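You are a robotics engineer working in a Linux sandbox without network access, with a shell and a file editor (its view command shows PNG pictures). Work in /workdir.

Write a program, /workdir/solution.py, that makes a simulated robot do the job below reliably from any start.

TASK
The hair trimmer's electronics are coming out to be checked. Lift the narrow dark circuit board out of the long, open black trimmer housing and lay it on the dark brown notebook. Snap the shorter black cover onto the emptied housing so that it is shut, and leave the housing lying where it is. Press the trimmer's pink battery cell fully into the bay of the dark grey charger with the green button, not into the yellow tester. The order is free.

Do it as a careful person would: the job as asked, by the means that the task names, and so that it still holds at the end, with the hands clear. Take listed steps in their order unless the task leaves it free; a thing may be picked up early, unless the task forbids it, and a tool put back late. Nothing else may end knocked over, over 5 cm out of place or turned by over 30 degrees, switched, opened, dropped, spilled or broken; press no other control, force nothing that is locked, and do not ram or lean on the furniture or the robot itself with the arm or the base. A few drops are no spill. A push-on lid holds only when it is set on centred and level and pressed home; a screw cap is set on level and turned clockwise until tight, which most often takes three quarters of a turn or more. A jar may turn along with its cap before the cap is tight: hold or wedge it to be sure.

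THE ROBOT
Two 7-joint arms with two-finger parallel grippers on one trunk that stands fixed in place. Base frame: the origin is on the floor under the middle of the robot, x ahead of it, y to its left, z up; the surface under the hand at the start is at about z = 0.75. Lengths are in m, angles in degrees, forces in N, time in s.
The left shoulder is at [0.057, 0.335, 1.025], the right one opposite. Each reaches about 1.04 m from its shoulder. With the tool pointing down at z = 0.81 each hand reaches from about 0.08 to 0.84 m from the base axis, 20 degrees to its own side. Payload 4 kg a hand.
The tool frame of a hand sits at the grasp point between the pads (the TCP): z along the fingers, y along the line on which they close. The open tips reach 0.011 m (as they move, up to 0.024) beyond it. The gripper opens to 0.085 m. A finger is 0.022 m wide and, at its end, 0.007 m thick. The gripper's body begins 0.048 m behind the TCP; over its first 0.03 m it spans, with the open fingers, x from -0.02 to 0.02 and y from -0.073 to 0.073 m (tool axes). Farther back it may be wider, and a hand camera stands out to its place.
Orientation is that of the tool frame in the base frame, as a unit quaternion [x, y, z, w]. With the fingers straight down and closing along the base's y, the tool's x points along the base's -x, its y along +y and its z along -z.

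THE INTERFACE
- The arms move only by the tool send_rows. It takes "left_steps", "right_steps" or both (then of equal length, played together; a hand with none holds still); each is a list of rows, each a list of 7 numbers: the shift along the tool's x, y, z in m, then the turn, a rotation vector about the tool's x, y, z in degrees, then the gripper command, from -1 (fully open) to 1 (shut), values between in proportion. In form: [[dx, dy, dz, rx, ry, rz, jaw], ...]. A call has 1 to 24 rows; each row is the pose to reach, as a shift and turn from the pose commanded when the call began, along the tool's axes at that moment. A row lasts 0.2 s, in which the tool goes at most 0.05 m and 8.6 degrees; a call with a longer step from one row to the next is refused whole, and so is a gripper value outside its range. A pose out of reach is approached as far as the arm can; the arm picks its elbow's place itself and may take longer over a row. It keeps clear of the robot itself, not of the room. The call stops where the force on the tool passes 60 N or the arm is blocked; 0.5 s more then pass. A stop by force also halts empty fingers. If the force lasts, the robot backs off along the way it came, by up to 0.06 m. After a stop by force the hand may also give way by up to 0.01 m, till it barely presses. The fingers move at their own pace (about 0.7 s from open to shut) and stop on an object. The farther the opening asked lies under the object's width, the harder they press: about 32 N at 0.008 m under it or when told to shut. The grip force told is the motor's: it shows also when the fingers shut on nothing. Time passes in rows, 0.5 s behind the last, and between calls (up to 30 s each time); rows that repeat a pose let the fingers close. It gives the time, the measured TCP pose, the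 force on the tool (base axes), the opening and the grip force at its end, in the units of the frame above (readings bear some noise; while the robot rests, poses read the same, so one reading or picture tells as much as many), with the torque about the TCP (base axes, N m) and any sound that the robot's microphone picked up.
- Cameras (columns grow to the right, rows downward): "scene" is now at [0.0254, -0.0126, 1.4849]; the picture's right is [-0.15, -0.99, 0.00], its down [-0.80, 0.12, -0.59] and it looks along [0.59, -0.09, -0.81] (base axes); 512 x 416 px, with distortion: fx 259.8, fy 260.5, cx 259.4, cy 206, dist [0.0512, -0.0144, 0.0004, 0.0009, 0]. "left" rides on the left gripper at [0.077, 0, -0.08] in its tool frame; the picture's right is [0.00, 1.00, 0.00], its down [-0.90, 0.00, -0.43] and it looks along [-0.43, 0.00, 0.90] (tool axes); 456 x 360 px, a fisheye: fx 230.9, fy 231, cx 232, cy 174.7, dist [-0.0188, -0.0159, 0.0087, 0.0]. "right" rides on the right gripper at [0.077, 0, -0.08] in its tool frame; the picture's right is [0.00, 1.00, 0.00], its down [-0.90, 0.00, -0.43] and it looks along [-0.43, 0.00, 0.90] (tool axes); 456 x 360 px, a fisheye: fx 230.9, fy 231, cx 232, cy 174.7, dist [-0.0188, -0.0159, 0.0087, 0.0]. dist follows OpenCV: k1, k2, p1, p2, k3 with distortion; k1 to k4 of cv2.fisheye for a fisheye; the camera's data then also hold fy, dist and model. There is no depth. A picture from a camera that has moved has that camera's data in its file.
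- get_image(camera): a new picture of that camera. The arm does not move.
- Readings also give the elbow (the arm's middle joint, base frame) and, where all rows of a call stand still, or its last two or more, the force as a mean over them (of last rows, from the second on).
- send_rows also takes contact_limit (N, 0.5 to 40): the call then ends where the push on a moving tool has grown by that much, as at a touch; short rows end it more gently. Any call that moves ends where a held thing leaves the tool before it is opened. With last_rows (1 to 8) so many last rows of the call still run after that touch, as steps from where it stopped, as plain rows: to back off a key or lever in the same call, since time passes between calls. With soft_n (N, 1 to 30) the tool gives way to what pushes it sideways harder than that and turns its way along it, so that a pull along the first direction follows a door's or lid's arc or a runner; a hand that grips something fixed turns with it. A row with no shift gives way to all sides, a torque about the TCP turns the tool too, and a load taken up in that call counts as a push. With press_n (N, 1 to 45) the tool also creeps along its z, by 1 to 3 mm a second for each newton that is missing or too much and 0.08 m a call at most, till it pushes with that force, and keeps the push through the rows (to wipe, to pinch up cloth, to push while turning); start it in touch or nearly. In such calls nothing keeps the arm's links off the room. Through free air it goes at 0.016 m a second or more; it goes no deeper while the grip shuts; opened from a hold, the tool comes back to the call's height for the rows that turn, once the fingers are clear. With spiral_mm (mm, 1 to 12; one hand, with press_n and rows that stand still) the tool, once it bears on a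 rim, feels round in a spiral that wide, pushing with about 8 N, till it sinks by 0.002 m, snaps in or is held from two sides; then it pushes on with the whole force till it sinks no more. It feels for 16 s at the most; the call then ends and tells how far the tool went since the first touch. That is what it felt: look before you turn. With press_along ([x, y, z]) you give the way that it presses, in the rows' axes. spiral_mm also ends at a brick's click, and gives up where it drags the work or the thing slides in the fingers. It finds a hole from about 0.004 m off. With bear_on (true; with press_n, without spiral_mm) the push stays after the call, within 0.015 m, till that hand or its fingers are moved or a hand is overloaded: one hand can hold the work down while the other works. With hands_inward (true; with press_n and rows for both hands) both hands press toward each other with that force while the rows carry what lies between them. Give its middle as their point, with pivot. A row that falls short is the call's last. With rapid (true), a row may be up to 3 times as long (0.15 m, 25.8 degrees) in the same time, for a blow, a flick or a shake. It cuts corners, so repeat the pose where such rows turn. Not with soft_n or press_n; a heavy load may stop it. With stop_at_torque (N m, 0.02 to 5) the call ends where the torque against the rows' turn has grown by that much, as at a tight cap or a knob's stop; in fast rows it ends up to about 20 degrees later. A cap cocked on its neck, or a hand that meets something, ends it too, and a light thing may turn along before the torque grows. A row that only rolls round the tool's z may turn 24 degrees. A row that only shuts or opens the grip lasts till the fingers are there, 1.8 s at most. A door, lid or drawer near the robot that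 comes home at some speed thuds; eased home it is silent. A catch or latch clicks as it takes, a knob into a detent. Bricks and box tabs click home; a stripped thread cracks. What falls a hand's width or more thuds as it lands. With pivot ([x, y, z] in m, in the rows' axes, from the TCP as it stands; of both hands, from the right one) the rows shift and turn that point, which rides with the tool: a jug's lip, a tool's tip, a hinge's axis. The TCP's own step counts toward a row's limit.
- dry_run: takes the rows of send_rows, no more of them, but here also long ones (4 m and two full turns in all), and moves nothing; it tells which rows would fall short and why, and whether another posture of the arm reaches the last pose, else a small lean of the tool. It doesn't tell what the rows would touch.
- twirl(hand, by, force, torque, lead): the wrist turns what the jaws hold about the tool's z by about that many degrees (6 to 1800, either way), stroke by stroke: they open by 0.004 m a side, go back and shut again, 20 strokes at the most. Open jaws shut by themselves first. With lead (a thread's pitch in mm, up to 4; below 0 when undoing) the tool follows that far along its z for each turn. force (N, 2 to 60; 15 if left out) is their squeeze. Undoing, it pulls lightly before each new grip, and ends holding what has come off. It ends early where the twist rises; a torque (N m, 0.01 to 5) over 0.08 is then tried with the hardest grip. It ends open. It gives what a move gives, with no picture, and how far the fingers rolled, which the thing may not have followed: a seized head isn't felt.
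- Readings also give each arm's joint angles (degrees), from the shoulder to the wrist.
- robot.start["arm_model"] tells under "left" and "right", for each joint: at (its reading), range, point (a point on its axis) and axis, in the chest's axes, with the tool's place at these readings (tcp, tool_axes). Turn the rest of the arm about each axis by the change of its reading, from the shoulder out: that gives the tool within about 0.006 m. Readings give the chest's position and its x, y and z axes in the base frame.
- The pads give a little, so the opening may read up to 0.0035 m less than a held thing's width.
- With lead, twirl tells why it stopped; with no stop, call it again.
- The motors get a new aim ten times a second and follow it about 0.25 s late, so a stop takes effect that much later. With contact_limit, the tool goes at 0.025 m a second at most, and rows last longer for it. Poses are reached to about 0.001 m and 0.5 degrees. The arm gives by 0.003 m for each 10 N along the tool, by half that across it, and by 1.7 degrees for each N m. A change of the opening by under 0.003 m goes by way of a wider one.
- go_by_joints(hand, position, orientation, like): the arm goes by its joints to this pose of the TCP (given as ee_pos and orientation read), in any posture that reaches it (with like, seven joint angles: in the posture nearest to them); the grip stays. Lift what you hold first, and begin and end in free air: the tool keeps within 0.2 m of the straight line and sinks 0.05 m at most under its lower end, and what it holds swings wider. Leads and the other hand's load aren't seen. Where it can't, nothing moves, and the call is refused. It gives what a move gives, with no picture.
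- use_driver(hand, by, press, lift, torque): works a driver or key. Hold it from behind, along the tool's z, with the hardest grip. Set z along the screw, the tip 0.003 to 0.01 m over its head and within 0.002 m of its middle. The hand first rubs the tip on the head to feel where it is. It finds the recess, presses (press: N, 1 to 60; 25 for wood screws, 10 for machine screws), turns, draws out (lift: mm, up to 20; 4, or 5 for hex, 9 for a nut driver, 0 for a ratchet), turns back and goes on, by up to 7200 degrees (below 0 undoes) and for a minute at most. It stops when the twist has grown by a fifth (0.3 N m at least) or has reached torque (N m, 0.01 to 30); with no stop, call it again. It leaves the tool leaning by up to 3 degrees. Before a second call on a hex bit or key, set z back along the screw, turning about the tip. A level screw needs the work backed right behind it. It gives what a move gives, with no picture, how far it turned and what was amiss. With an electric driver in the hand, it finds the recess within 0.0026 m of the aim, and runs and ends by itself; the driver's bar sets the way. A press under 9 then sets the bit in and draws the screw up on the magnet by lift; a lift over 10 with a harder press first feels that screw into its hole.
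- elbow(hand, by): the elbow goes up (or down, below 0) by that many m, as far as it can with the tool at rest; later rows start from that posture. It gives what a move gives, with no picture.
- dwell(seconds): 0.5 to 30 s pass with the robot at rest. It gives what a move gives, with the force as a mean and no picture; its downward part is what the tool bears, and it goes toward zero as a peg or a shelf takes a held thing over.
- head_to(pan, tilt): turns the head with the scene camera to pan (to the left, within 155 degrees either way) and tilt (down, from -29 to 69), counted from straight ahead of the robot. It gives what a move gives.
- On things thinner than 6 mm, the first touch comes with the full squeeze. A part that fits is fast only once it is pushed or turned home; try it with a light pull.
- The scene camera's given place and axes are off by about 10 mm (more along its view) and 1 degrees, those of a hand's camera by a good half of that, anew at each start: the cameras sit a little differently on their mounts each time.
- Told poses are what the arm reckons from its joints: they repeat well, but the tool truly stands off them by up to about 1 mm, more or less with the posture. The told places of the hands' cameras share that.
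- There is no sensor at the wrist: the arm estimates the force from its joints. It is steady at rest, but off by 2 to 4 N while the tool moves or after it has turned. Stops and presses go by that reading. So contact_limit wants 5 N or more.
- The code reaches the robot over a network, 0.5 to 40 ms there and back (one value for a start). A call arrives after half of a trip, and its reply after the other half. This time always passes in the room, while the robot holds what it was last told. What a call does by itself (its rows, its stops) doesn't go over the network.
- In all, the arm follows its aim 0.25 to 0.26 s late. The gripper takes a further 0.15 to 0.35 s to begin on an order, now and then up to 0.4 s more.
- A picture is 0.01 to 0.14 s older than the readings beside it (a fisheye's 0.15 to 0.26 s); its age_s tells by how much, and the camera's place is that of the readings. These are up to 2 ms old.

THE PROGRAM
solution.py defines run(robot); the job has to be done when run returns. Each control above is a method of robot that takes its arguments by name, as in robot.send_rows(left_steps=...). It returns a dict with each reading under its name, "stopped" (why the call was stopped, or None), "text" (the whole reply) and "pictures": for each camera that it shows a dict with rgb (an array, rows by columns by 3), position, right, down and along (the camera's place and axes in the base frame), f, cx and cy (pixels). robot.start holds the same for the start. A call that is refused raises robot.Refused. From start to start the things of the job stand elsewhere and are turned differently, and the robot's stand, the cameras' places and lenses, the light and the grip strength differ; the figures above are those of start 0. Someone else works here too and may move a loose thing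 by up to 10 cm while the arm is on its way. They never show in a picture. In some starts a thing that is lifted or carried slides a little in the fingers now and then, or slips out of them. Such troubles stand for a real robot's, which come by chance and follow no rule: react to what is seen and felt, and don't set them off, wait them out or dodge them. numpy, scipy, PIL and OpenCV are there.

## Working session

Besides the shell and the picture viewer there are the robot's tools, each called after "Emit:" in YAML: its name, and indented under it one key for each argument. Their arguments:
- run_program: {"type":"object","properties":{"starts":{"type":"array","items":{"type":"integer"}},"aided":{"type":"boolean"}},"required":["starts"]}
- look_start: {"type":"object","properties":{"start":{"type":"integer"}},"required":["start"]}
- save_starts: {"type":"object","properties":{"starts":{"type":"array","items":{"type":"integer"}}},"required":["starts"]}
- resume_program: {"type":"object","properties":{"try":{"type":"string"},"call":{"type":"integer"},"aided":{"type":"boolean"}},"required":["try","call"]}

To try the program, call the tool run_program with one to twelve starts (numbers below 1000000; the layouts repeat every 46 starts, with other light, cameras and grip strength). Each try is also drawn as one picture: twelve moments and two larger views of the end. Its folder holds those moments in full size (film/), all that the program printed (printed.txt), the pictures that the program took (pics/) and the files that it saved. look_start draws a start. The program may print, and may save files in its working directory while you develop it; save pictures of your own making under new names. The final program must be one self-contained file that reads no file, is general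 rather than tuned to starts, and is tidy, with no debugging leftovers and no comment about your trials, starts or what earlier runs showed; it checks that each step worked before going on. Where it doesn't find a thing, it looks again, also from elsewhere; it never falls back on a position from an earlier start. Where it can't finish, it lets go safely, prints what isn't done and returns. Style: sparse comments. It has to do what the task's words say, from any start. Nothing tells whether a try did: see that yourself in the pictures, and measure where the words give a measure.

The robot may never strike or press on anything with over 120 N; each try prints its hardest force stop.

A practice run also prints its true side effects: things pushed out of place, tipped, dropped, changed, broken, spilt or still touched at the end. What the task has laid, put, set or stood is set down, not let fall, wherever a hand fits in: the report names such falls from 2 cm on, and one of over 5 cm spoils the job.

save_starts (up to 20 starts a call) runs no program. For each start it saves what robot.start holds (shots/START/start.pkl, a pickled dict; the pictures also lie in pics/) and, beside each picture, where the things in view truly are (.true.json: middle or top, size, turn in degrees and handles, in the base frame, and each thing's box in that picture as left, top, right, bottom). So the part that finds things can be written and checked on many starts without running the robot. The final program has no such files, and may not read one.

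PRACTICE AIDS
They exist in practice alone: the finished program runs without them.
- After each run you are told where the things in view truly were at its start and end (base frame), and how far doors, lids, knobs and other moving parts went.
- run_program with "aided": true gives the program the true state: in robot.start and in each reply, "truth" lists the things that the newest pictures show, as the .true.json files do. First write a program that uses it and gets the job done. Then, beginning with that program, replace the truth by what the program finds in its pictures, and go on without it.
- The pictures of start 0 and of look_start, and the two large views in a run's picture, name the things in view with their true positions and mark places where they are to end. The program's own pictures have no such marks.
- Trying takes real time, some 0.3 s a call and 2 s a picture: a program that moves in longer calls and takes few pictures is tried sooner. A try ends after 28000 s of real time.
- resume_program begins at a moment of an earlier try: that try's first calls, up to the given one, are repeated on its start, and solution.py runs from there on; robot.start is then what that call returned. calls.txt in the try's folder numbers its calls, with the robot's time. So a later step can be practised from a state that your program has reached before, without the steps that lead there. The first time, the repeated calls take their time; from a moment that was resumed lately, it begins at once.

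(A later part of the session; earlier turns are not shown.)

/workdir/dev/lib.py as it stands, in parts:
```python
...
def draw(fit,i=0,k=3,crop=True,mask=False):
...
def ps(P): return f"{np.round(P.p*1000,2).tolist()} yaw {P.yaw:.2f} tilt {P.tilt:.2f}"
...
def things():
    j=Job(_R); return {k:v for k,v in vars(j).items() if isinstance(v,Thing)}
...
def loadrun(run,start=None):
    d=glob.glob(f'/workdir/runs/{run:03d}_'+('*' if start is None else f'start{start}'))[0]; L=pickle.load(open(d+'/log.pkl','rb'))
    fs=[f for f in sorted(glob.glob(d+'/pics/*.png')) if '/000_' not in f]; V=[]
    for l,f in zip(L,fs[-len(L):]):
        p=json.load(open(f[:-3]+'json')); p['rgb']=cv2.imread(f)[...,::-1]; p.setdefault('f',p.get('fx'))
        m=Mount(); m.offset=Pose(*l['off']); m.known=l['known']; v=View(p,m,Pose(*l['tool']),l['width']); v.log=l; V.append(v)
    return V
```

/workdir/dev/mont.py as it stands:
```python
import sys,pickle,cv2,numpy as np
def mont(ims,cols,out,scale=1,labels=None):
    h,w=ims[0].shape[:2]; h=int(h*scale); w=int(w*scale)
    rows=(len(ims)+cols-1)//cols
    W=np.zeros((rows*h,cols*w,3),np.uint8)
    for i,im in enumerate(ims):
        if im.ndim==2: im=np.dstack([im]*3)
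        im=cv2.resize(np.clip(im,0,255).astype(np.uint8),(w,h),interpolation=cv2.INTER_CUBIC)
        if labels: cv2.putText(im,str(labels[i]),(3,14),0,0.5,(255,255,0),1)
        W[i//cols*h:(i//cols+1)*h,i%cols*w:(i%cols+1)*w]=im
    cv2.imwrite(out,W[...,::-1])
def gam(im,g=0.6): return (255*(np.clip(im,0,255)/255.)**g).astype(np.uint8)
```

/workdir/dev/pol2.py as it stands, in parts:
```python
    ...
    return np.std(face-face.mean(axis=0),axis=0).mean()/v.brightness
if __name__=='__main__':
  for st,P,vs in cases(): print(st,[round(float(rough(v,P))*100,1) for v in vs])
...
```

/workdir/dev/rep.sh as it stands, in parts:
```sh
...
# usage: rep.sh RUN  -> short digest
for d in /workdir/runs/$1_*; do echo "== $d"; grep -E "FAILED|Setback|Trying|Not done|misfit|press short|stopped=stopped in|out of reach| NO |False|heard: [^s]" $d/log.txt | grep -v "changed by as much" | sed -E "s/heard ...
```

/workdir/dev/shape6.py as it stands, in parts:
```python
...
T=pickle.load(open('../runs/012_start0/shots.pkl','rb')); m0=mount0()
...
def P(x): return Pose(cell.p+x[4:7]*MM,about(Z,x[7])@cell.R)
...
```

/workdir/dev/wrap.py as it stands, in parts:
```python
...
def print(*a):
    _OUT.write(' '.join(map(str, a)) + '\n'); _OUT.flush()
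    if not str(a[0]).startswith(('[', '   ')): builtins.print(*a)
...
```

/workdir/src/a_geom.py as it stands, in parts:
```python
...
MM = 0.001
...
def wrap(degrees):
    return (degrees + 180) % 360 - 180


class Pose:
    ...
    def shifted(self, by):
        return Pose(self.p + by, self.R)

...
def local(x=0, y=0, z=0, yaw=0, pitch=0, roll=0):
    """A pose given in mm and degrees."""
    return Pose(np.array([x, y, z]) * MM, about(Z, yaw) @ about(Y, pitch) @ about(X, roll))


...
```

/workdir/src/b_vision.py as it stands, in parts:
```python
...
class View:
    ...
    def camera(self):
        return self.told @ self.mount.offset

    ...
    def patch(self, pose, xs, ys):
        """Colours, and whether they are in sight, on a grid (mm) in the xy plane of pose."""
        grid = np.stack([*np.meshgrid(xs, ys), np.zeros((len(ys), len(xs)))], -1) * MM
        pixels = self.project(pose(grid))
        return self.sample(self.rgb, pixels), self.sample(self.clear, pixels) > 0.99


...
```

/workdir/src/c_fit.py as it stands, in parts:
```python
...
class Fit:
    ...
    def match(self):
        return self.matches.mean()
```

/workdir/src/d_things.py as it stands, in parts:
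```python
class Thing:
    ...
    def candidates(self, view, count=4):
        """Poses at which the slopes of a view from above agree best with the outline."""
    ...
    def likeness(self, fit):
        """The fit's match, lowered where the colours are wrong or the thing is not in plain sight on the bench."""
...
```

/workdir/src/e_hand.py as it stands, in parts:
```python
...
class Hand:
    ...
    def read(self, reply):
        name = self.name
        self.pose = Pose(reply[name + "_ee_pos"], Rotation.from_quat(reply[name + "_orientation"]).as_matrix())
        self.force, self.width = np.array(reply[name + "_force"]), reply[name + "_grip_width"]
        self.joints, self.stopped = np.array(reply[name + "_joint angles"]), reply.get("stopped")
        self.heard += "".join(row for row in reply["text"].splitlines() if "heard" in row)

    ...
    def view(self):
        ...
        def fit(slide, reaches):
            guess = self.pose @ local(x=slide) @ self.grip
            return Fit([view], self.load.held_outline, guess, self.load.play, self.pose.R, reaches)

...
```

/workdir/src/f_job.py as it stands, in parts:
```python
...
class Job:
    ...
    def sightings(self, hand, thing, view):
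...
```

View /workdir/dev/b.png

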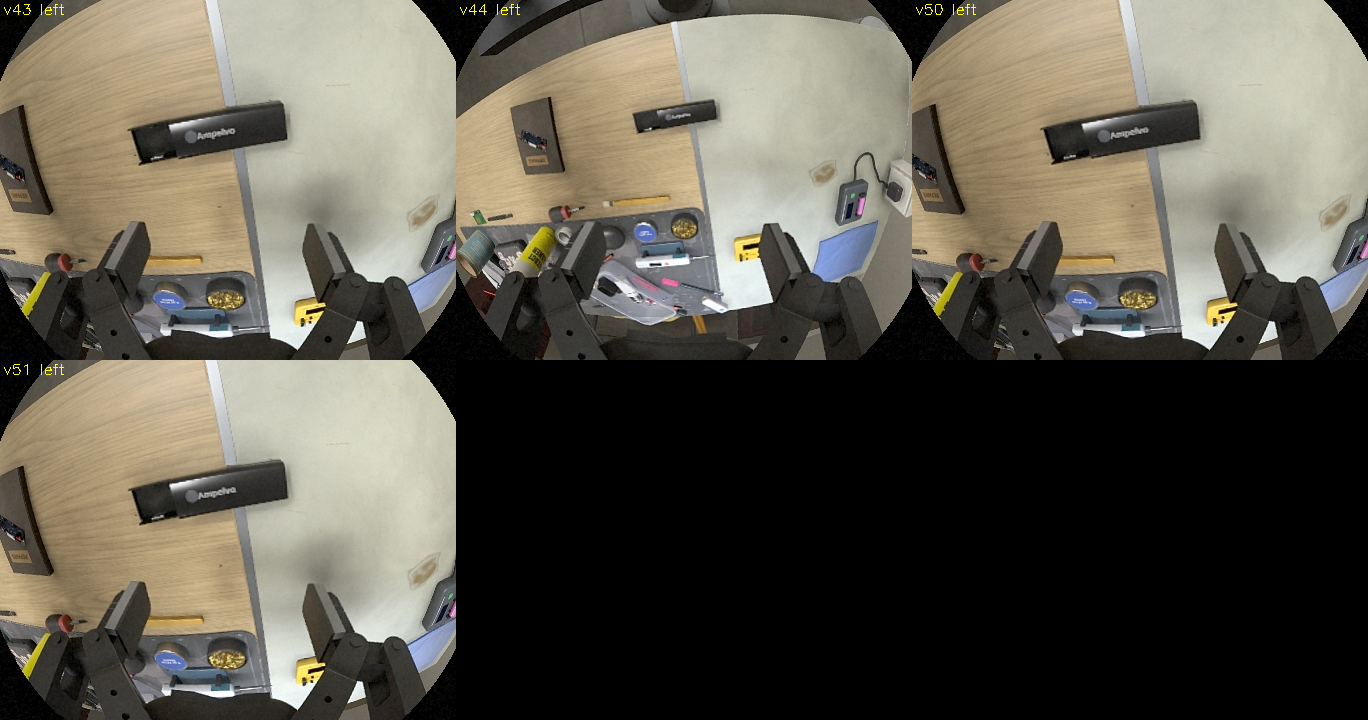

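View /workdir/dev/a.png

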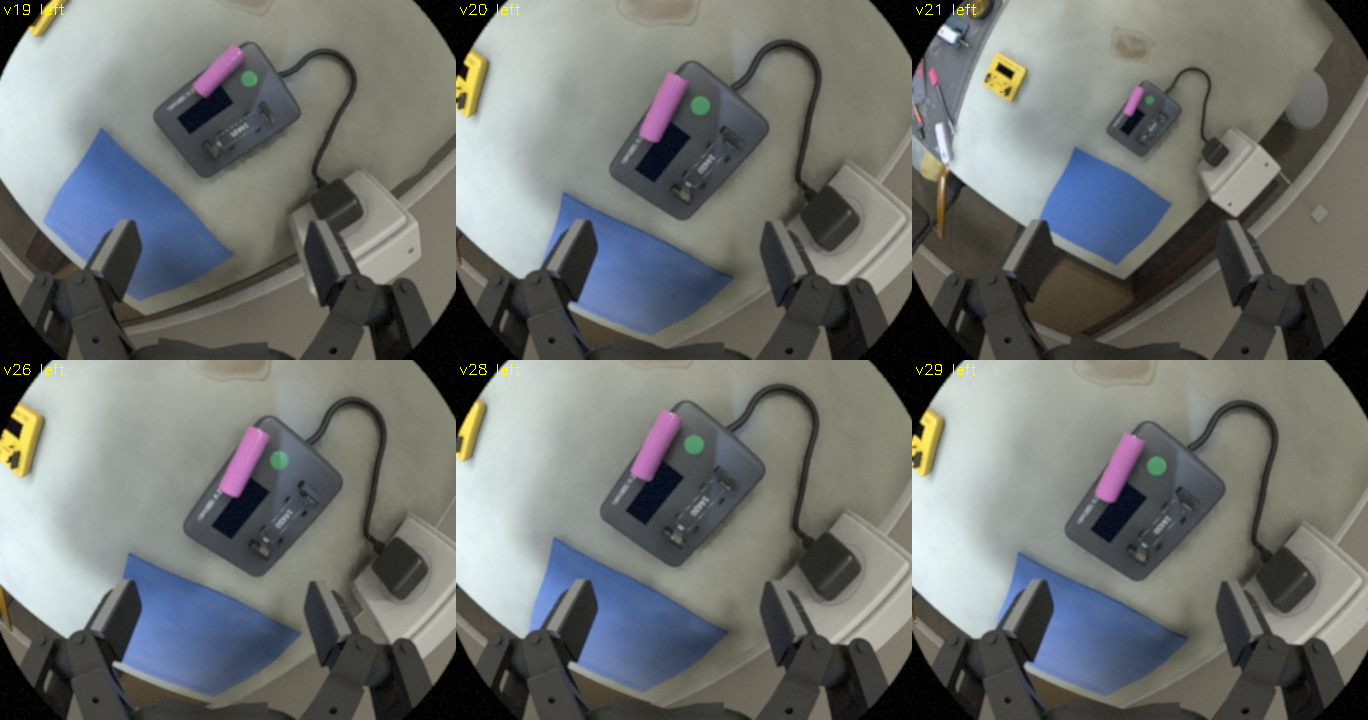

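```bash
cd /workdir && grep -B3 -H "send FAILED" runs/0{1,2,3}*/log.txt | grep -E "pick|FAILED|left the tool" | sed -E 's/the commanded pose is now the measured one//; s/runs\///; s/\/log.txt//' | cut -c1-170; echo; for d in runs/0{23,28,33,35,36}_*; do echo -n "$d "; grep -m2 "settle cell" $d/log.txt | tail -1 | cut -c1-90; done
```

```text
018_start3-[54 v12] pick board w0.0481 j7 107.1
018_start3-[56 v12]    right stopped=stopped in row 14 (right hand): the held thing left the tool;  [] at (397.1 -261.8 820.2) y-26.6 t0.0 j7 116.6
018_start3:[56 v12] send FAILED the board slipped out of the fingers
018_start6-[115 v28] pick cover w0.0325 j7 64.6
018_start6:[116 v28] send FAILED the cover slipped out of the fingers
018_start9-[53 v12] pick board w0.048 j7 130.8
018_start9-[55 v12]    right stopped=stopped in row 18 (right hand): the held thing left the tool;  [] at (407.2 -306.7 819.1) y-30.2 t0.6 j7 140.6
018_start9:[55 v12] send FAILED the board slipped out of the fingers
023_start12-[84 v16] pick cell w0.0137 j7 87.6
023_start12-[85 v16]    left stopped=stopped in row 3 (left hand): the held thing left the tool;  [] at (239.8 118.7 827.4) y64.0 t0.4 j7 83.1
023_start12:[85 v16] send FAILED the cell slipped out of the fingers
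023_start13-[210 v34] pick board w0.0485 j7 128.9
023_start13-[212 v34]    right stopped=stopped in row 15 (right hand): the held thing left the tool;  [] at (403.3 -175.0 803.1) y-20.4 t0.4 j7 133.9
023_start13:[212 v34] send FAILED the board slipped out of the fingers
023_start13-[286 v50] pick board w0.0485 j7 121.3
023_start13-[288 v50]    right stopped=stopped in row 10 (right hand): the held thing left the tool;  [] at (396.2 -244.3 803.0) y-31.6 t0.6 j7 138.2
023_start13:[288 v50] send FAILED the board slipped out of the fingers
023_start3-[256 v43] pick cover w0.0324 j7 65.6
023_start3:[257 v43] send FAILED the cover slipped out of the fingers
033_start138-[203 v36] pick board w0.0484 j7 120.3
033_start138-[205 v36]    right stopped=stopped in row 7 (right hand): the held thing left the tool;  [] at (375.4 -85.7 802.6) y-10.3 t0.3 j7 120.6
033_start138:[205 v36] send FAILED the board slipped out of the fingers
036_start255-[251 v42] pick cover w0.0323 j [40.0, 32.0, 10.0, 120.0, -21.0, 27.0, 77.0]
036_start255:[253 v42] send FAILED the cover slipped out of the fingers
036_start262-[83 v16] pick cell w0.014 j [66.0, 51.0, 46.0, 92.0, -42.0, 56.0, -88.0]
036_start262-[85 v16]    left stopped=stopped in row 20 (left hand): the held thing left the tool;  [] at (595.5 350.1 828.1) y-174.8 t0.6 j [12.0, 45.0, 26.0, 85.0, -22.
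036_start262:[85 v16] send FAILED the cell slipped out of the fingers

runs/023_start10 [80 v16]    settle cell (504.9 351.2 759.1) y39.7 t0.8 m[0.94, 1.0, 1.0] sh0.46
runs/023_start12 [80 v16]    settle cell (240.2 119.9 759.1) y64.0 t0.6 m[1.0, 1.0, 1.0] sh0.31
runs/023_start13 [80 v16]    settle cell (380.1 363.0 758.8) y-45.7 t0.2 m[1.0, 0.97, 0.97] sh0.76
runs/023_start14 [79 v16]    settle cell (317.2 272.5 758.1) y-136.2 t0.5 m[1.0, 1.0, 0.99] sh0.37
runs/023_start3 [71 v14]    settle cell (452.6 -139.0 757.6) y53.8 t0.3 m[1.0, 1.0, 1.0] sh0.70
runs/023_start8 [82 v17]    settle cell (445.7 128.3 758.5) y-121.2 t0.5 m[1.0, 1.0, 1.0] sh0.61
runs/028_start20 [76 v16]    settle cell (446.3 324.2 758.4) y-40.3 t0.2 m[0.84, 0.96, 0.9] sh0.60
runs/028_start22 [77 v16]    settle cell (431.9 251.0 759.5) y103.4 t0.3 m[1.0, 1.0, 1.0] sh0.45
runs/028_start23 [79 v16]    settle cell (391.4 294.8 757.6) y-101.6 t0.0 m[1.0, 1.0, 1.0] sh0.93
runs/028_start27 [71 v14]    settle cell (464.8 185.7 758.7) y130.6 t0.4 m[0.75, 1.0, 1.0] sh0.29
runs/028_start28 [79 v16]    settle cell (382.9 241.1 759.0) y-125.7 t0.3 m[1.0, 1.0, 1.0] sh0.37
runs/028_start35 [72 v14]    settle cell (462.2 307.4 758.5) y-161.2 t0.0 m[1.0, 1.0, 1.0] sh0.48
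runs/028_start41 [78 v16]    settle cell (357.3 218.6 758.3) y-103.1 t0.4 m[1.0, 1.0, 1.0] sh0.41
runs/033_start138 runs/033_start139 [75 v15]    settle cell (327.2 215.0 758.1) y-134.7 t0.4 m[1.0, 1.0, 1.0] sh0.29
runs/033_start140 [79 v16]    settle cell (445.6 -64.2 758.6) y-177.3 t0.0 m[1.0, 1.0, 1.0] sh0.68
runs/033_start142 [78 v15]    settle cell (508.5 396.3 758.3) y-133.2 t0.2 m[1.0, 1.0, 1.0] sh0.27
runs/033_start144 [79 v16]    settle cell (497.0 -10.7 758.5) y6.4 t0.2 m[1.0, 1.0, 0.98] sh0.64
runs/033_start145 [76 v15]    settle cell (417.6 55.2 758.7) y-162.0 t0.2 m[1.0, 1.0, 1.0] sh0.58
runs/033_start147 [71 v14]    settle cell (484.5 112.6 758.9) y-114.8 t0.4 m[1.0, 1.0, 1.0] sh0.57
runs/033_start153 [71 v14]    settle cell (313.1 -30.6 758.6) y-39.5 t0.0 m[1.0, 1.0, 1.0] sh0.40
runs/033_start154 [77 v16]    settle cell (412.0 109.4 758.5) y-176.9 t0.0 m[1.0, 1.0, 1.0] sh0.52
runs/033_start155 [80 v16]    settle cell (407.1 325.0 758.8) y-80.4 t0.4 m[1.0, 1.0, 1.0] sh0.42
runs/033_start156 [80 v16]    settle cell (231.1 158.7 758.4) y-80.9 t0.3 m[0.94, 1.0, 1.0] sh0.30
runs/033_start157 [81 v16]    settle cell (377.3 369.8 759.6) y-75.0 t0.1 m[1.0, 1.0, 1.0] sh0.41
runs/035_start138 [81 v16]    settle cell (385.5 231.7 758.0) y-92.8 t0.7 m[1.0, 1.0, 0.99] sh0.37
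runs/035_start46 [81 v16]    settle cell (383.8 234.2 758.8) y-93.2 t0.5 m[1.0, 1.0, 1.0] sh0.48
runs/036_start251 [70 v14]    settle cell (422.4 124.9 758.8) y163.3 t0.2 m[1.0, 1.0, 0.99] sh0.90
runs/036_start254 [73 v14]    settle cell (376.3 343.9 758.2) y166.4 t0.2 m[1.0, 0.99, 0.99] sh0.31
runs/036_start255 [74 v15]    settle cell (510.6 214.5 757.8) y-5.9 t0.4 m[0.88, 1.0, 0.99] sh0.43
runs/036_start256 [78 v16]    settle cell (341.8 -16.1 758.3) y99.2 t0.3 m[0.79, 1.0, 1.0] sh0.46
runs/036_start259 [81 v16]    settle cell (331.7 240.8 758.4) y129.3 t0.3 m[0.79, 0.93, 0.99] sh0.75
runs/036_start260 [80 v16]    settle cell (526.3 265.5 758.2) y48.1 t0.7 m[1.0, 1.0, 1.0] sh0.47
runs/036_start261 [77 v16]    settle cell (317.9 322.8 757.9) y166.4 t0.1 m[1.0, 0.99, 0.99] sh0.47
runs/036_start262 [79 v16]    settle cell (452.8 -1.7 759.3) y81.0 t0.1 m[1.0, 1.0, 1.0] sh0.54
runs/036_start263 [76 v15]    settle cell (514.5 -118.0 758.3) y-67.5 t0.3 m[0.9, 1.0, 1.0] sh0.70
```

```bash
cd /workdir/dev && cat > r1.py <<'E'
from lib import *
import time
for run,start,name,idx in ((36,255,'cover',(43,44,50)),(36,262,'cell',(20,21,26,28))):
    V=loadrun(run,start); T=things()[name]
    for i in idx:
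        v=V[i]; t=time.time(); C=T.candidates(v); print(name,i,'cand time',round(time.time()-t,2))
        for h in (0,12,24):
            res=[]
            for c in C:
                ray=v.camera.p-c.p
                f=T.fit([v],c.shifted(ray*h*MM/ray[2])); res.append((T.likeness(f),f.match,f.pose))
            res.sort(key=lambda r:-r[0]); print('  h',h,[(round(a,2),round(b,2),ps(p)) for a,b,p in res[:2]])
        print('  t',round(time.time()-t,2))
E
python r1.py
```

```text
cover 43 cand time 1.4
  h 0 [(np.float64(0.8), np.float64(0.8), '[648.62, 289.54, 755.34] yaw 5.01 tilt 2.28'), (np.float64(0.62), np.float64(0.69), '[708.44, -122.08, 756.27] yaw 83.54 tilt 3.63')]
  h 12 [(np.float64(0.84), np.float64(0.84), '[630.41, 265.5, 769.13] yaw 3.82 tilt 1.88'), (np.float64(0.51), np.float64(0.51), '[633.67, 264.21, 771.55] yaw -166.68 tilt 7.01')]
  h 24 [(np.float64(0.61), np.float64(0.61), '[416.53, -61.95, 777.75] yaw -88.32 tilt 4.48'), (np.float64(0.61), np.float64(0.66), '[678.76, -118.14, 781.61] yaw 70.23 tilt 3.87')]
  t 1.8
cover 44 cand time 1.19
  h 0 [(np.float64(0.75), np.float64(0.75), '[422.78, -8.6, 757.01] yaw 88.32 tilt 5.67'), (np.float64(0.62), np.float64(0.62), '[424.65, -66.63, 753.01] yaw -87.77 tilt 4.40')]
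  h 12 [(np.float64(0.77), np.float64(0.77), '[421.24, -62.41, 767.74] yaw -87.85 tilt 3.46'), (np.float64(0.73), np.float64(0.73), '[635.08, 266.41, 765.75] yaw -14.33 tilt 3.64')]
  h 24 [(np.float64(0.77), np.float64(0.77), '[626.57, 256.5, 777.01] yaw -14.99 tilt 4.14'), (np.float64(0.69), np.float64(0.69), '[419.66, -60.86, 774.71] yaw -87.26 tilt 6.12')]
  t 1.53
cover 50 cand time 1.15
  h 0 [(np.float64(0.82), np.float64(0.82), '[647.73, 290.6, 755.42] yaw 5.34 tilt 2.79'), (np.float64(0.71), np.float64(0.71), '[731.19, -143.02, 752.72] yaw 72.59 tilt 6.49')]
  h 12 [(np.float64(0.78), np.float64(0.78), '[631.61, 267.93, 768.39] yaw 2.37 tilt 1.43'), (np.float64(0.68), np.float64(0.68), '[419.83, -57.96, 768.88] yaw -88.60 tilt 3.76')]
  h 24 [(np.float64(0.69), np.float64(0.69), '[614.83, 247.04, 780.29] yaw 2.68 tilt 2.11'), (np.float64(0.59), np.float64(0.59), '[417.13, -61.78, 776.92] yaw -88.23 tilt 4.42')]
  t 1.5
cell 20 cand time 0.7
  h 0 [(np.float64(0.38), np.float64(0.38), '[598.19, 333.52, 759.27] yaw 4.93 tilt 0.00'), (np.float64(0.37), np.float64(0.37), '[598.22, 333.51, 759.19] yaw -175.11 tilt 0.00')]
  h 12 [(np.float64(0.79), np.float64(0.79), '[591.09, 333.24, 778.62] yaw 8.47 tilt 0.07'), (np.float64(0.79), np.float64(0.79), '[591.08, 333.25, 778.63] yaw -171.52 tilt 0.07')]
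  h 24 [(np.float64(1.0), np.float64(1.0), '[589.53, 333.16, 783.5] yaw 8.41 tilt 0.10'), (np.float64(1.0), np.float64(1.0), '[589.53, 333.16, 783.5] yaw -171.60 tilt 0.11')]
  t 1.33
cell 21 cand time 0.68
  h 0 [(np.float64(0.79), np.float64(0.79), '[594.82, 334.17, 759.38] yaw 8.04 tilt 0.01'), (np.float64(0.79), np.float64(0.79), '[594.83, 334.18, 759.37] yaw -171.94 tilt 0.01')]
  h 12 [(np.float64(0.94), np.float64(0.94), '[590.87, 333.36, 772.58] yaw 8.07 tilt 0.04'), (np.float64(0.92), np.float64(0.92), '[590.85, 333.35, 772.41] yaw -171.96 tilt 0.04')]
  h 24 [(np.float64(1.0), np.float64(1.0), '[589.78, 332.99, 785.31] yaw 8.22 tilt 0.05'), (np.float64(1.0), np.float64(1.0), '[589.8, 333.0, 785.22] yaw -171.85 tilt 0.05')]
  t 1.05
cell 26 cand time 0.41
  h 0 [(np.float64(0.37), np.float64(0.37), '[595.76, 336.3, 758.58] yaw 4.46 tilt 0.01'), (np.float64(0.37), np.float64(0.37), '[595.74, 336.29, 758.66] yaw -175.47 tilt 0.01')]
  h 12 [(np.float64(1.0), np.float64(1.0), '[589.56, 333.0, 783.12] yaw 8.79 tilt 0.12'), (np.float64(1.0), np.float64(1.0), '[589.56, 332.99, 783.14] yaw -171.19 tilt 0.12')]
  h 24 [(np.float64(1.0), np.float64(1.0), '[589.56, 332.94, 783.67] yaw 8.80 tilt 0.08'), (np.float64(1.0), np.float64(1.0), '[589.55, 332.93, 783.68] yaw -171.18 tilt 0.08')]
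  t 0.7
cell 28 cand time 0.41
  h 0 [(np.float64(0.53), np.float64(0.53), '[597.38, 330.39, 757.49] yaw 8.00 tilt 0.00'), (np.float64(0.53), np.float64(0.53), '[597.41, 330.37, 757.3] yaw -172.05 tilt 0.00')]
  h 12 [(np.float64(1.0), np.float64(1.0), '[589.78, 332.81, 781.95] yaw 8.14 tilt 0.08'), (np.float64(1.0), np.float64(1.0), '[589.78, 332.82, 782.0] yaw -171.86 tilt 0.08')]
  h 24 [(np.float64(1.0), np.float64(1.0), '[589.74, 332.87, 782.55] yaw 8.15 tilt 0.03'), (np.float64(1.0), np.float64(1.0), '[589.74, 332.87, 782.51] yaw -171.83 tilt 0.02')]
  t 0.71
```

```bash
cd /workdir/dev && cat > r2.py <<'E'
from lib import *
V=loadrun(36,255); T=things()['cover']
ims=[]
for i in (43,44,50,51):
    v=V[i]
    for z in (755,763,768):
        f=T.fit([v],local(420,-26,z,91)); print(i,z,round(T.likeness(f),2),ps(f.pose))
    f=T.fit([v],local(420,-26,765,91)); ims.append(draw(f))
    r,_=v.patch(f.pose@local(z=12),np.arange(-55,55,.25),np.arange(-55,55,.25)); ims.append(gam(r[::-1],0.6))
for run,st,i in ((36,255,41),(36,255,40),(36,262,-5),(36,251,41)):
    V=loadrun(run,st); v=V[i]; l,p=T.sightings(v)[0]; print(l,ps(p))
    r,_=v.patch(p@local(z=12),np.arange(-55,55,.25),np.arange(-55,55,.25)); ims.append(gam(r[::-1],0.6))
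mont(ims,4,'a.png',0.8)
E
python r2.py
```

```text
43 755 0.75 [420.58, -24.77, 766.33] yaw 90.16 tilt 0.18
43 763 0.75 [420.56, -24.77, 766.4] yaw 90.13 tilt 0.07
43 768 0.76 [420.55, -24.77, 766.45] yaw 90.12 tilt 0.05
44 755 0.85 [422.23, -24.62, 761.45] yaw 90.05 tilt 0.27
44 763 0.85 [421.66, -24.35, 764.29] yaw 90.07 tilt 0.23
44 768 0.85 [421.37, -24.22, 765.78] yaw 90.06 tilt 0.14
50 755 0.74 [420.68, -24.84, 766.67] yaw 89.99 tilt 0.20
50 763 0.75 [420.66, -24.85, 766.77] yaw 89.95 tilt 0.33
50 768 0.75 [420.64, -24.84, 766.84] yaw 89.92 tilt 0.44
51 755 0.75 [420.63, -24.84, 766.38] yaw 89.90 tilt 0.48
51 763 0.75 [420.61, -24.84, 766.5] yaw 89.86 tilt 0.59
51 768 0.74 [420.59, -24.84, 766.57] yaw 89.83 tilt 0.72
1.0 [369.63, 100.78, 755.84] yaw 89.91 tilt 4.95
0.7366522581279711 [423.05, -25.53, 753.59] yaw -86.82 tilt 3.84
1.0 [321.3, 150.62, 754.5] yaw 90.27 tilt 4.36
1.0 [319.34, 100.41, 756.56] yaw 90.35 tilt 5.78
```

View /workdir/dev/a.png

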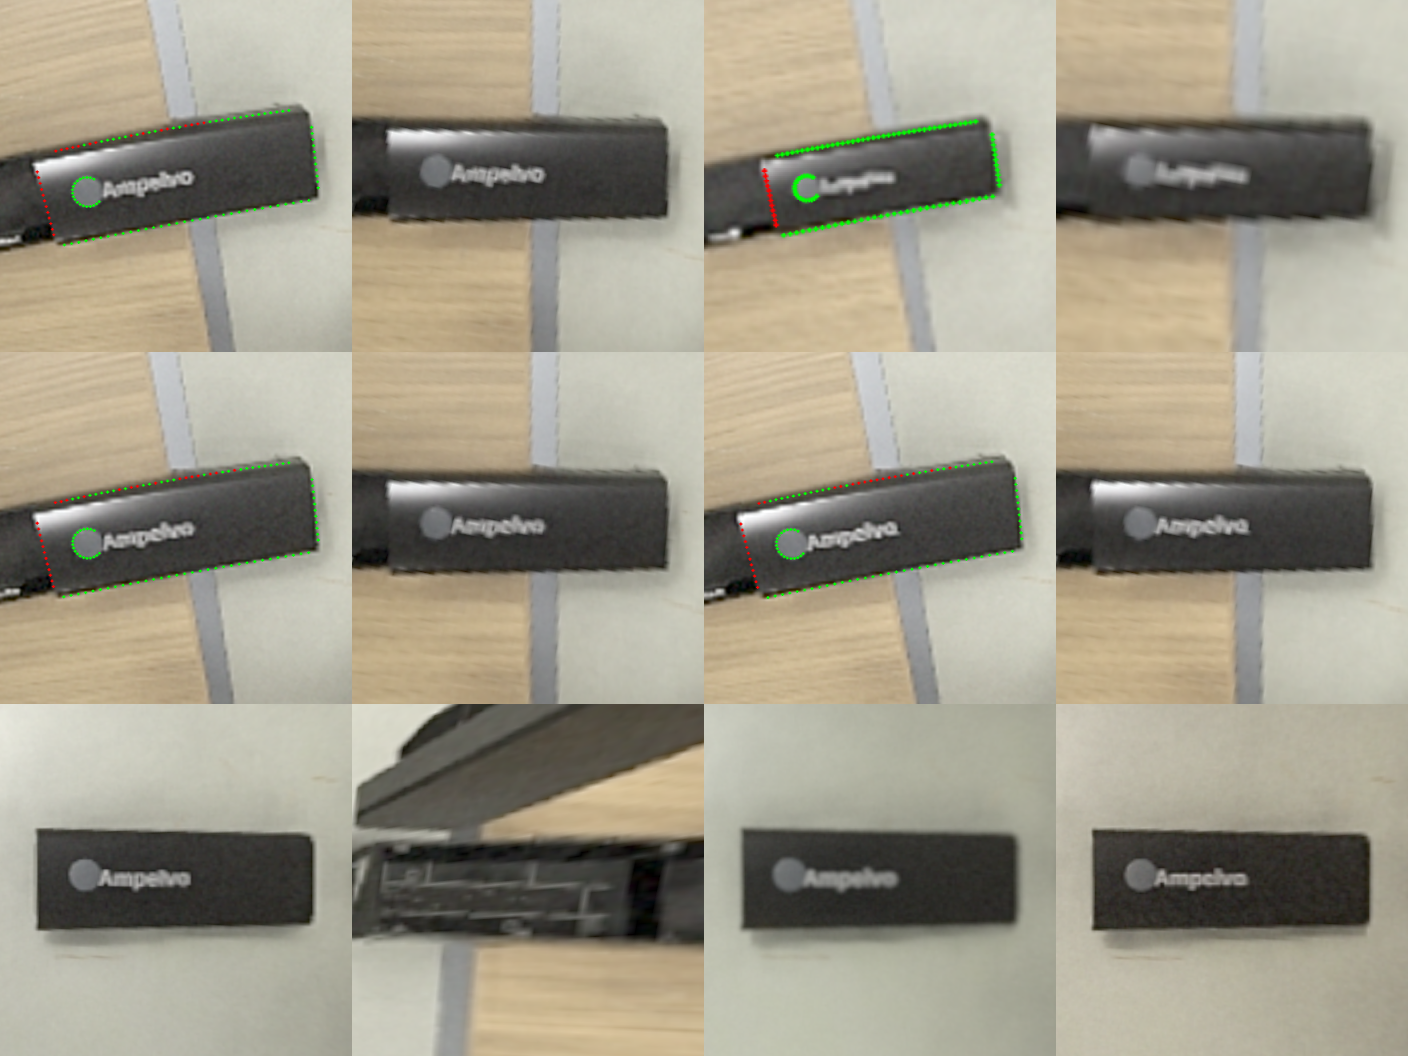

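```bash
cd /workdir && cp -r src keep/src_036 && cat dev/ed.py && nproc && cd dev && cat > r3.py <<'E'
from lib import *
import re,os
from multiprocessing import Pool
def marks(view,pose):
    xs, ys = np.arange(-38.0, 24), np.arange(-7.0, 9)
    x, y = np.meshgrid(xs, ys)
    want = np.float32((np.hypot(x + 28.65, y - 1.4) < 4.8) | ((abs(x + 10) < 14) & (abs(y - 0.5) < 2.5)))
    seen = np.log(view.patch(pose @ local(z=12), xs, ys)[0].mean(axis=2) + 10)
    a, b = ((cv2.GaussianBlur(i, (0, 0), 1) - cv2.GaussianBlur(i, (0, 0), 6)).ravel() for i in (want, seen))
    return np.corrcoef(a, b)[0, 1]
def job(d):
    m=re.match(r'.*/(\d+)_start(\d+)',d); run,st=int(m[1]),int(m[2]); out=[]
    if not os.path.exists(d+'/log.pkl'): return out
    L=open(d+'/log.txt').read(); V=loadrun(run,st); T=things()['cover']
    c=re.findall(r'v(\d+)\] +settle cover \(([-\d.]+) ([-\d.]+) ([-\d.]+)\) y([-\d.]+) t([-\d.]+)',L)
    if not c: return out
    first=c[0]; P=local(*map(float,first[1:5]),pitch=5)
    for i in (0,int(first[0])-2,int(first[0])):
        v=V[i]; T.pose=None; S=T.sightings(v)
        for l,p in S:
            if l<0.45: continue
            true=np.linalg.norm((p.p-P.p)[:2])<(0.02 if i==0 else .008) and abs(wrap(p.yaw-P.yaw))<8
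            out.append((run,st,i,'wide' if i==0 else 'near',true,l,marks(v,p)))
    if len(c)>2:
        last=c[-1]; P=local(*map(float,last[1:5])); v=V[int(last[0])]; f=T.fit([v],P); out.append((run,st,int(last[0]),'on',True,T.likeness(f),marks(v,f.pose)))
    return out
if __name__=='__main__':
    cv2.setNumThreads(1)
    R=sum(Pool(4).map(job,sorted(glob.glob('/workdir/runs/02[38]_*')+glob.glob('/workdir/runs/03[356]_*'))),[])
    for kind in('wide','near','on'):
        for t in(True,False):
            r=np.array([x[5:] for x in R if x[3]==kind and x[4]==t])
            if len(r): print(kind,t,len(r),'like',np.percentile(r[:,0],[0,10,50,90,100]).round(2),'marks',np.percentile(r[:,1],[0,10,50,90,100]).round(2))
    print([x for x in R if x[4] and x[6]<0.6]); print([x for x in R if not x[4] and x[6]>0.45])
E
time python r3.py
```

```text
def sub(path, old, new, count=1):
    path='/workdir/'+path
    s=open(path).read(); assert old in s, (path, old); open(path,'w').write(s.replace(old,new,count))
2
wide True 37 like [0.52 0.98 1.   1.   1.  ] marks [0.43 0.82 0.87 0.9  0.92]
wide False 228 like [0.45 0.52 0.65 0.8  0.91] marks [-0.28 -0.14  0.24  0.45  0.66]
near True 72 like [0.95 1.   1.   1.   1.  ] marks [0.88 0.9  0.93 0.94 0.94]
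near False 299 like [0.45 0.49 0.62 0.79 0.87] marks [-0.23 -0.02  0.28  0.42  0.7 ]
on True 35 like [0.85 0.85 0.85 0.9  0.92] marks [0.89 0.89 0.9  0.92 0.92]
[(35, 138, 0, 'wide', np.True_, np.float64(0.516137659750232), np.float64(0.4287842488756897))]
[(23, 10, 0, 'wide', np.False_, np.float64(0.7013072557780726), np.float64(0.5187730847246732)), (23, 10, 0, 'wide', np.False_, np.float64(0.5641313142811201), np.float64(0.6333787904466125)), (23, 10, 41, 'near', np.False_, np.float64(0.6844177107337316), np.float64(0.46028121812487915)), (23, 12, 0, 'wide', np.False_, np.float64(0.5226592313935826), np.float64(0.6082630118083675)), (23, 12, 49, 'near', np.False_, np.float64(0.6625953890322207), np.float64(0.5051925964893523)), (23, 13, 0, 'wide', np.False_, np.float64(0.653959068866066), np.float64(0.4880996375993793)), (23, 14, 0, 'wide', np.False_, np.float64(0.47234879710916344), np.float64(0.6418545396745283)), (23, 8, 0, 'wide', np.False_, np.float64(0.5930877965305337), np.float64(0.480544799413376)), (28, 20, 0, 'wide', np.False_, np.float64(0.6467605750497987), np.float64(0.6249537615706465)), (28, 22, 0, 'wide', np.False_, np.float64(0.908926661069183), np.float64(0.501553896199363)), (28, 22, 0, 'wide', np.False_, np.float64(0.7641435467180746), np.float64(0.4551820998554518)), (28, 22, 0, 'wide', np.False_, np.float64(0.5864590191849215), np.float64(0.5731936291870933)), (28, 22, 46, 'near', np.False_, np.float64(0.7496264724747347), np.float64(0.49592991283758303)), (28, 23, 0, 'wide', np.False_, np.float64(0.534645896768223), np.float64(0.5179086734444873)), (28, 27, 38, 'near', np.False_, np.float64(0.669713503079333), np.float64(0.4539341545762061)), (33, 138, 0, 'wide', np.False_, np.float64(0.6488011284692355), np.float64(0.45003256170128164)), (33,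 138, 0, 'wide', np.False_, np.float64(0.47733757590659964), np.float64(0.6513725952219539)), (33, 139, 0, 'wide', np.False_, np.float64(0.5585794997491218), np.float64(0.46489288409746343)), (33, 139, 40, 'near', np.False_, np.float64(0.45971656476493294), np.float64(0.702377087355401)), (33, 142, 39, 'near', np.False_, np.float64(0.7225995821668005), np.float64(0.45178393239115316)), (33, 144, 42, 'near', np.False_, np.float64(0.8379100098437476), np.float64(0.47283238018884294)), (33, 145, 0, 'wide', np.False_, np.float64(0.6513818410140801), np.float64(0.5653553810013361)), (33, 147, 0, 'wide', np.False_, np.float64(0.8952811576830345), np.float64(0.5246369924330985)), (33, 147, 0, 'wide', np.False_, np.float64(0.6797935058133916), np.float64(0.5097409682993148)), (33, 147, 0, 'wide', np.False_, np.float64(0.601817707238659), np.float64(0.4724810493676834)), (33, 147, 41, 'near', np.False_, np.float64(0.8325780747369084), np.float64(0.48988109378858996)), (33, 153, 38, 'near', np.False_, np.float64(0.770907605227218), np.float64(0.49002683083745496)), (33, 153, 40, 'near', np.False_, np.float64(0.71897984237267), np.float64(0.5160109620845968)), (33, 153, 40, 'near', np.False_, np.float64(0.48989789653530985), np.float64(0.46688115121215223)), (35, 138, 0, 'wide', np.False_, np.float64(0.5136068949019278), np.float64(0.6593116928800379)), (35, 46, 0, 'wide', np.False_, np.float64(0.4913562688558606), np.float64(0.6391003853212581)), (36, 254, 39, 'near', np.False_, np.float64(0.6327801502905988), np.float64(0.4610613713568124)), (36, 259, 40, 'near', np.False_, np.float64(0.5312918238477735), np.float64(0.45441972950059184)), (36, 261, 0, 'wide', np.False_, np.float64(0.45912808521492127), np.float64(0.5996523262427417)), (36, 261, 41, 'near', np.False_, np.float64(0.6935237123287079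), np.float64(0.47003426234322926)), (36, 262, 0, 'wide', np.False_, np.float64(0.594377682343851), np.float64(0.5188394506404609)), (36, 262, 0, 'wide', np.False_, np.float64(0.5885455500740784), np.float64(0.5994621039409116)), (36, 262, 99, 'near', np.False_, np.float64(0.6584716779331654), np.float64(0.5147898580178091))]
real	1m46.357s
user	3m20.647s
sys	0m8.509s
```

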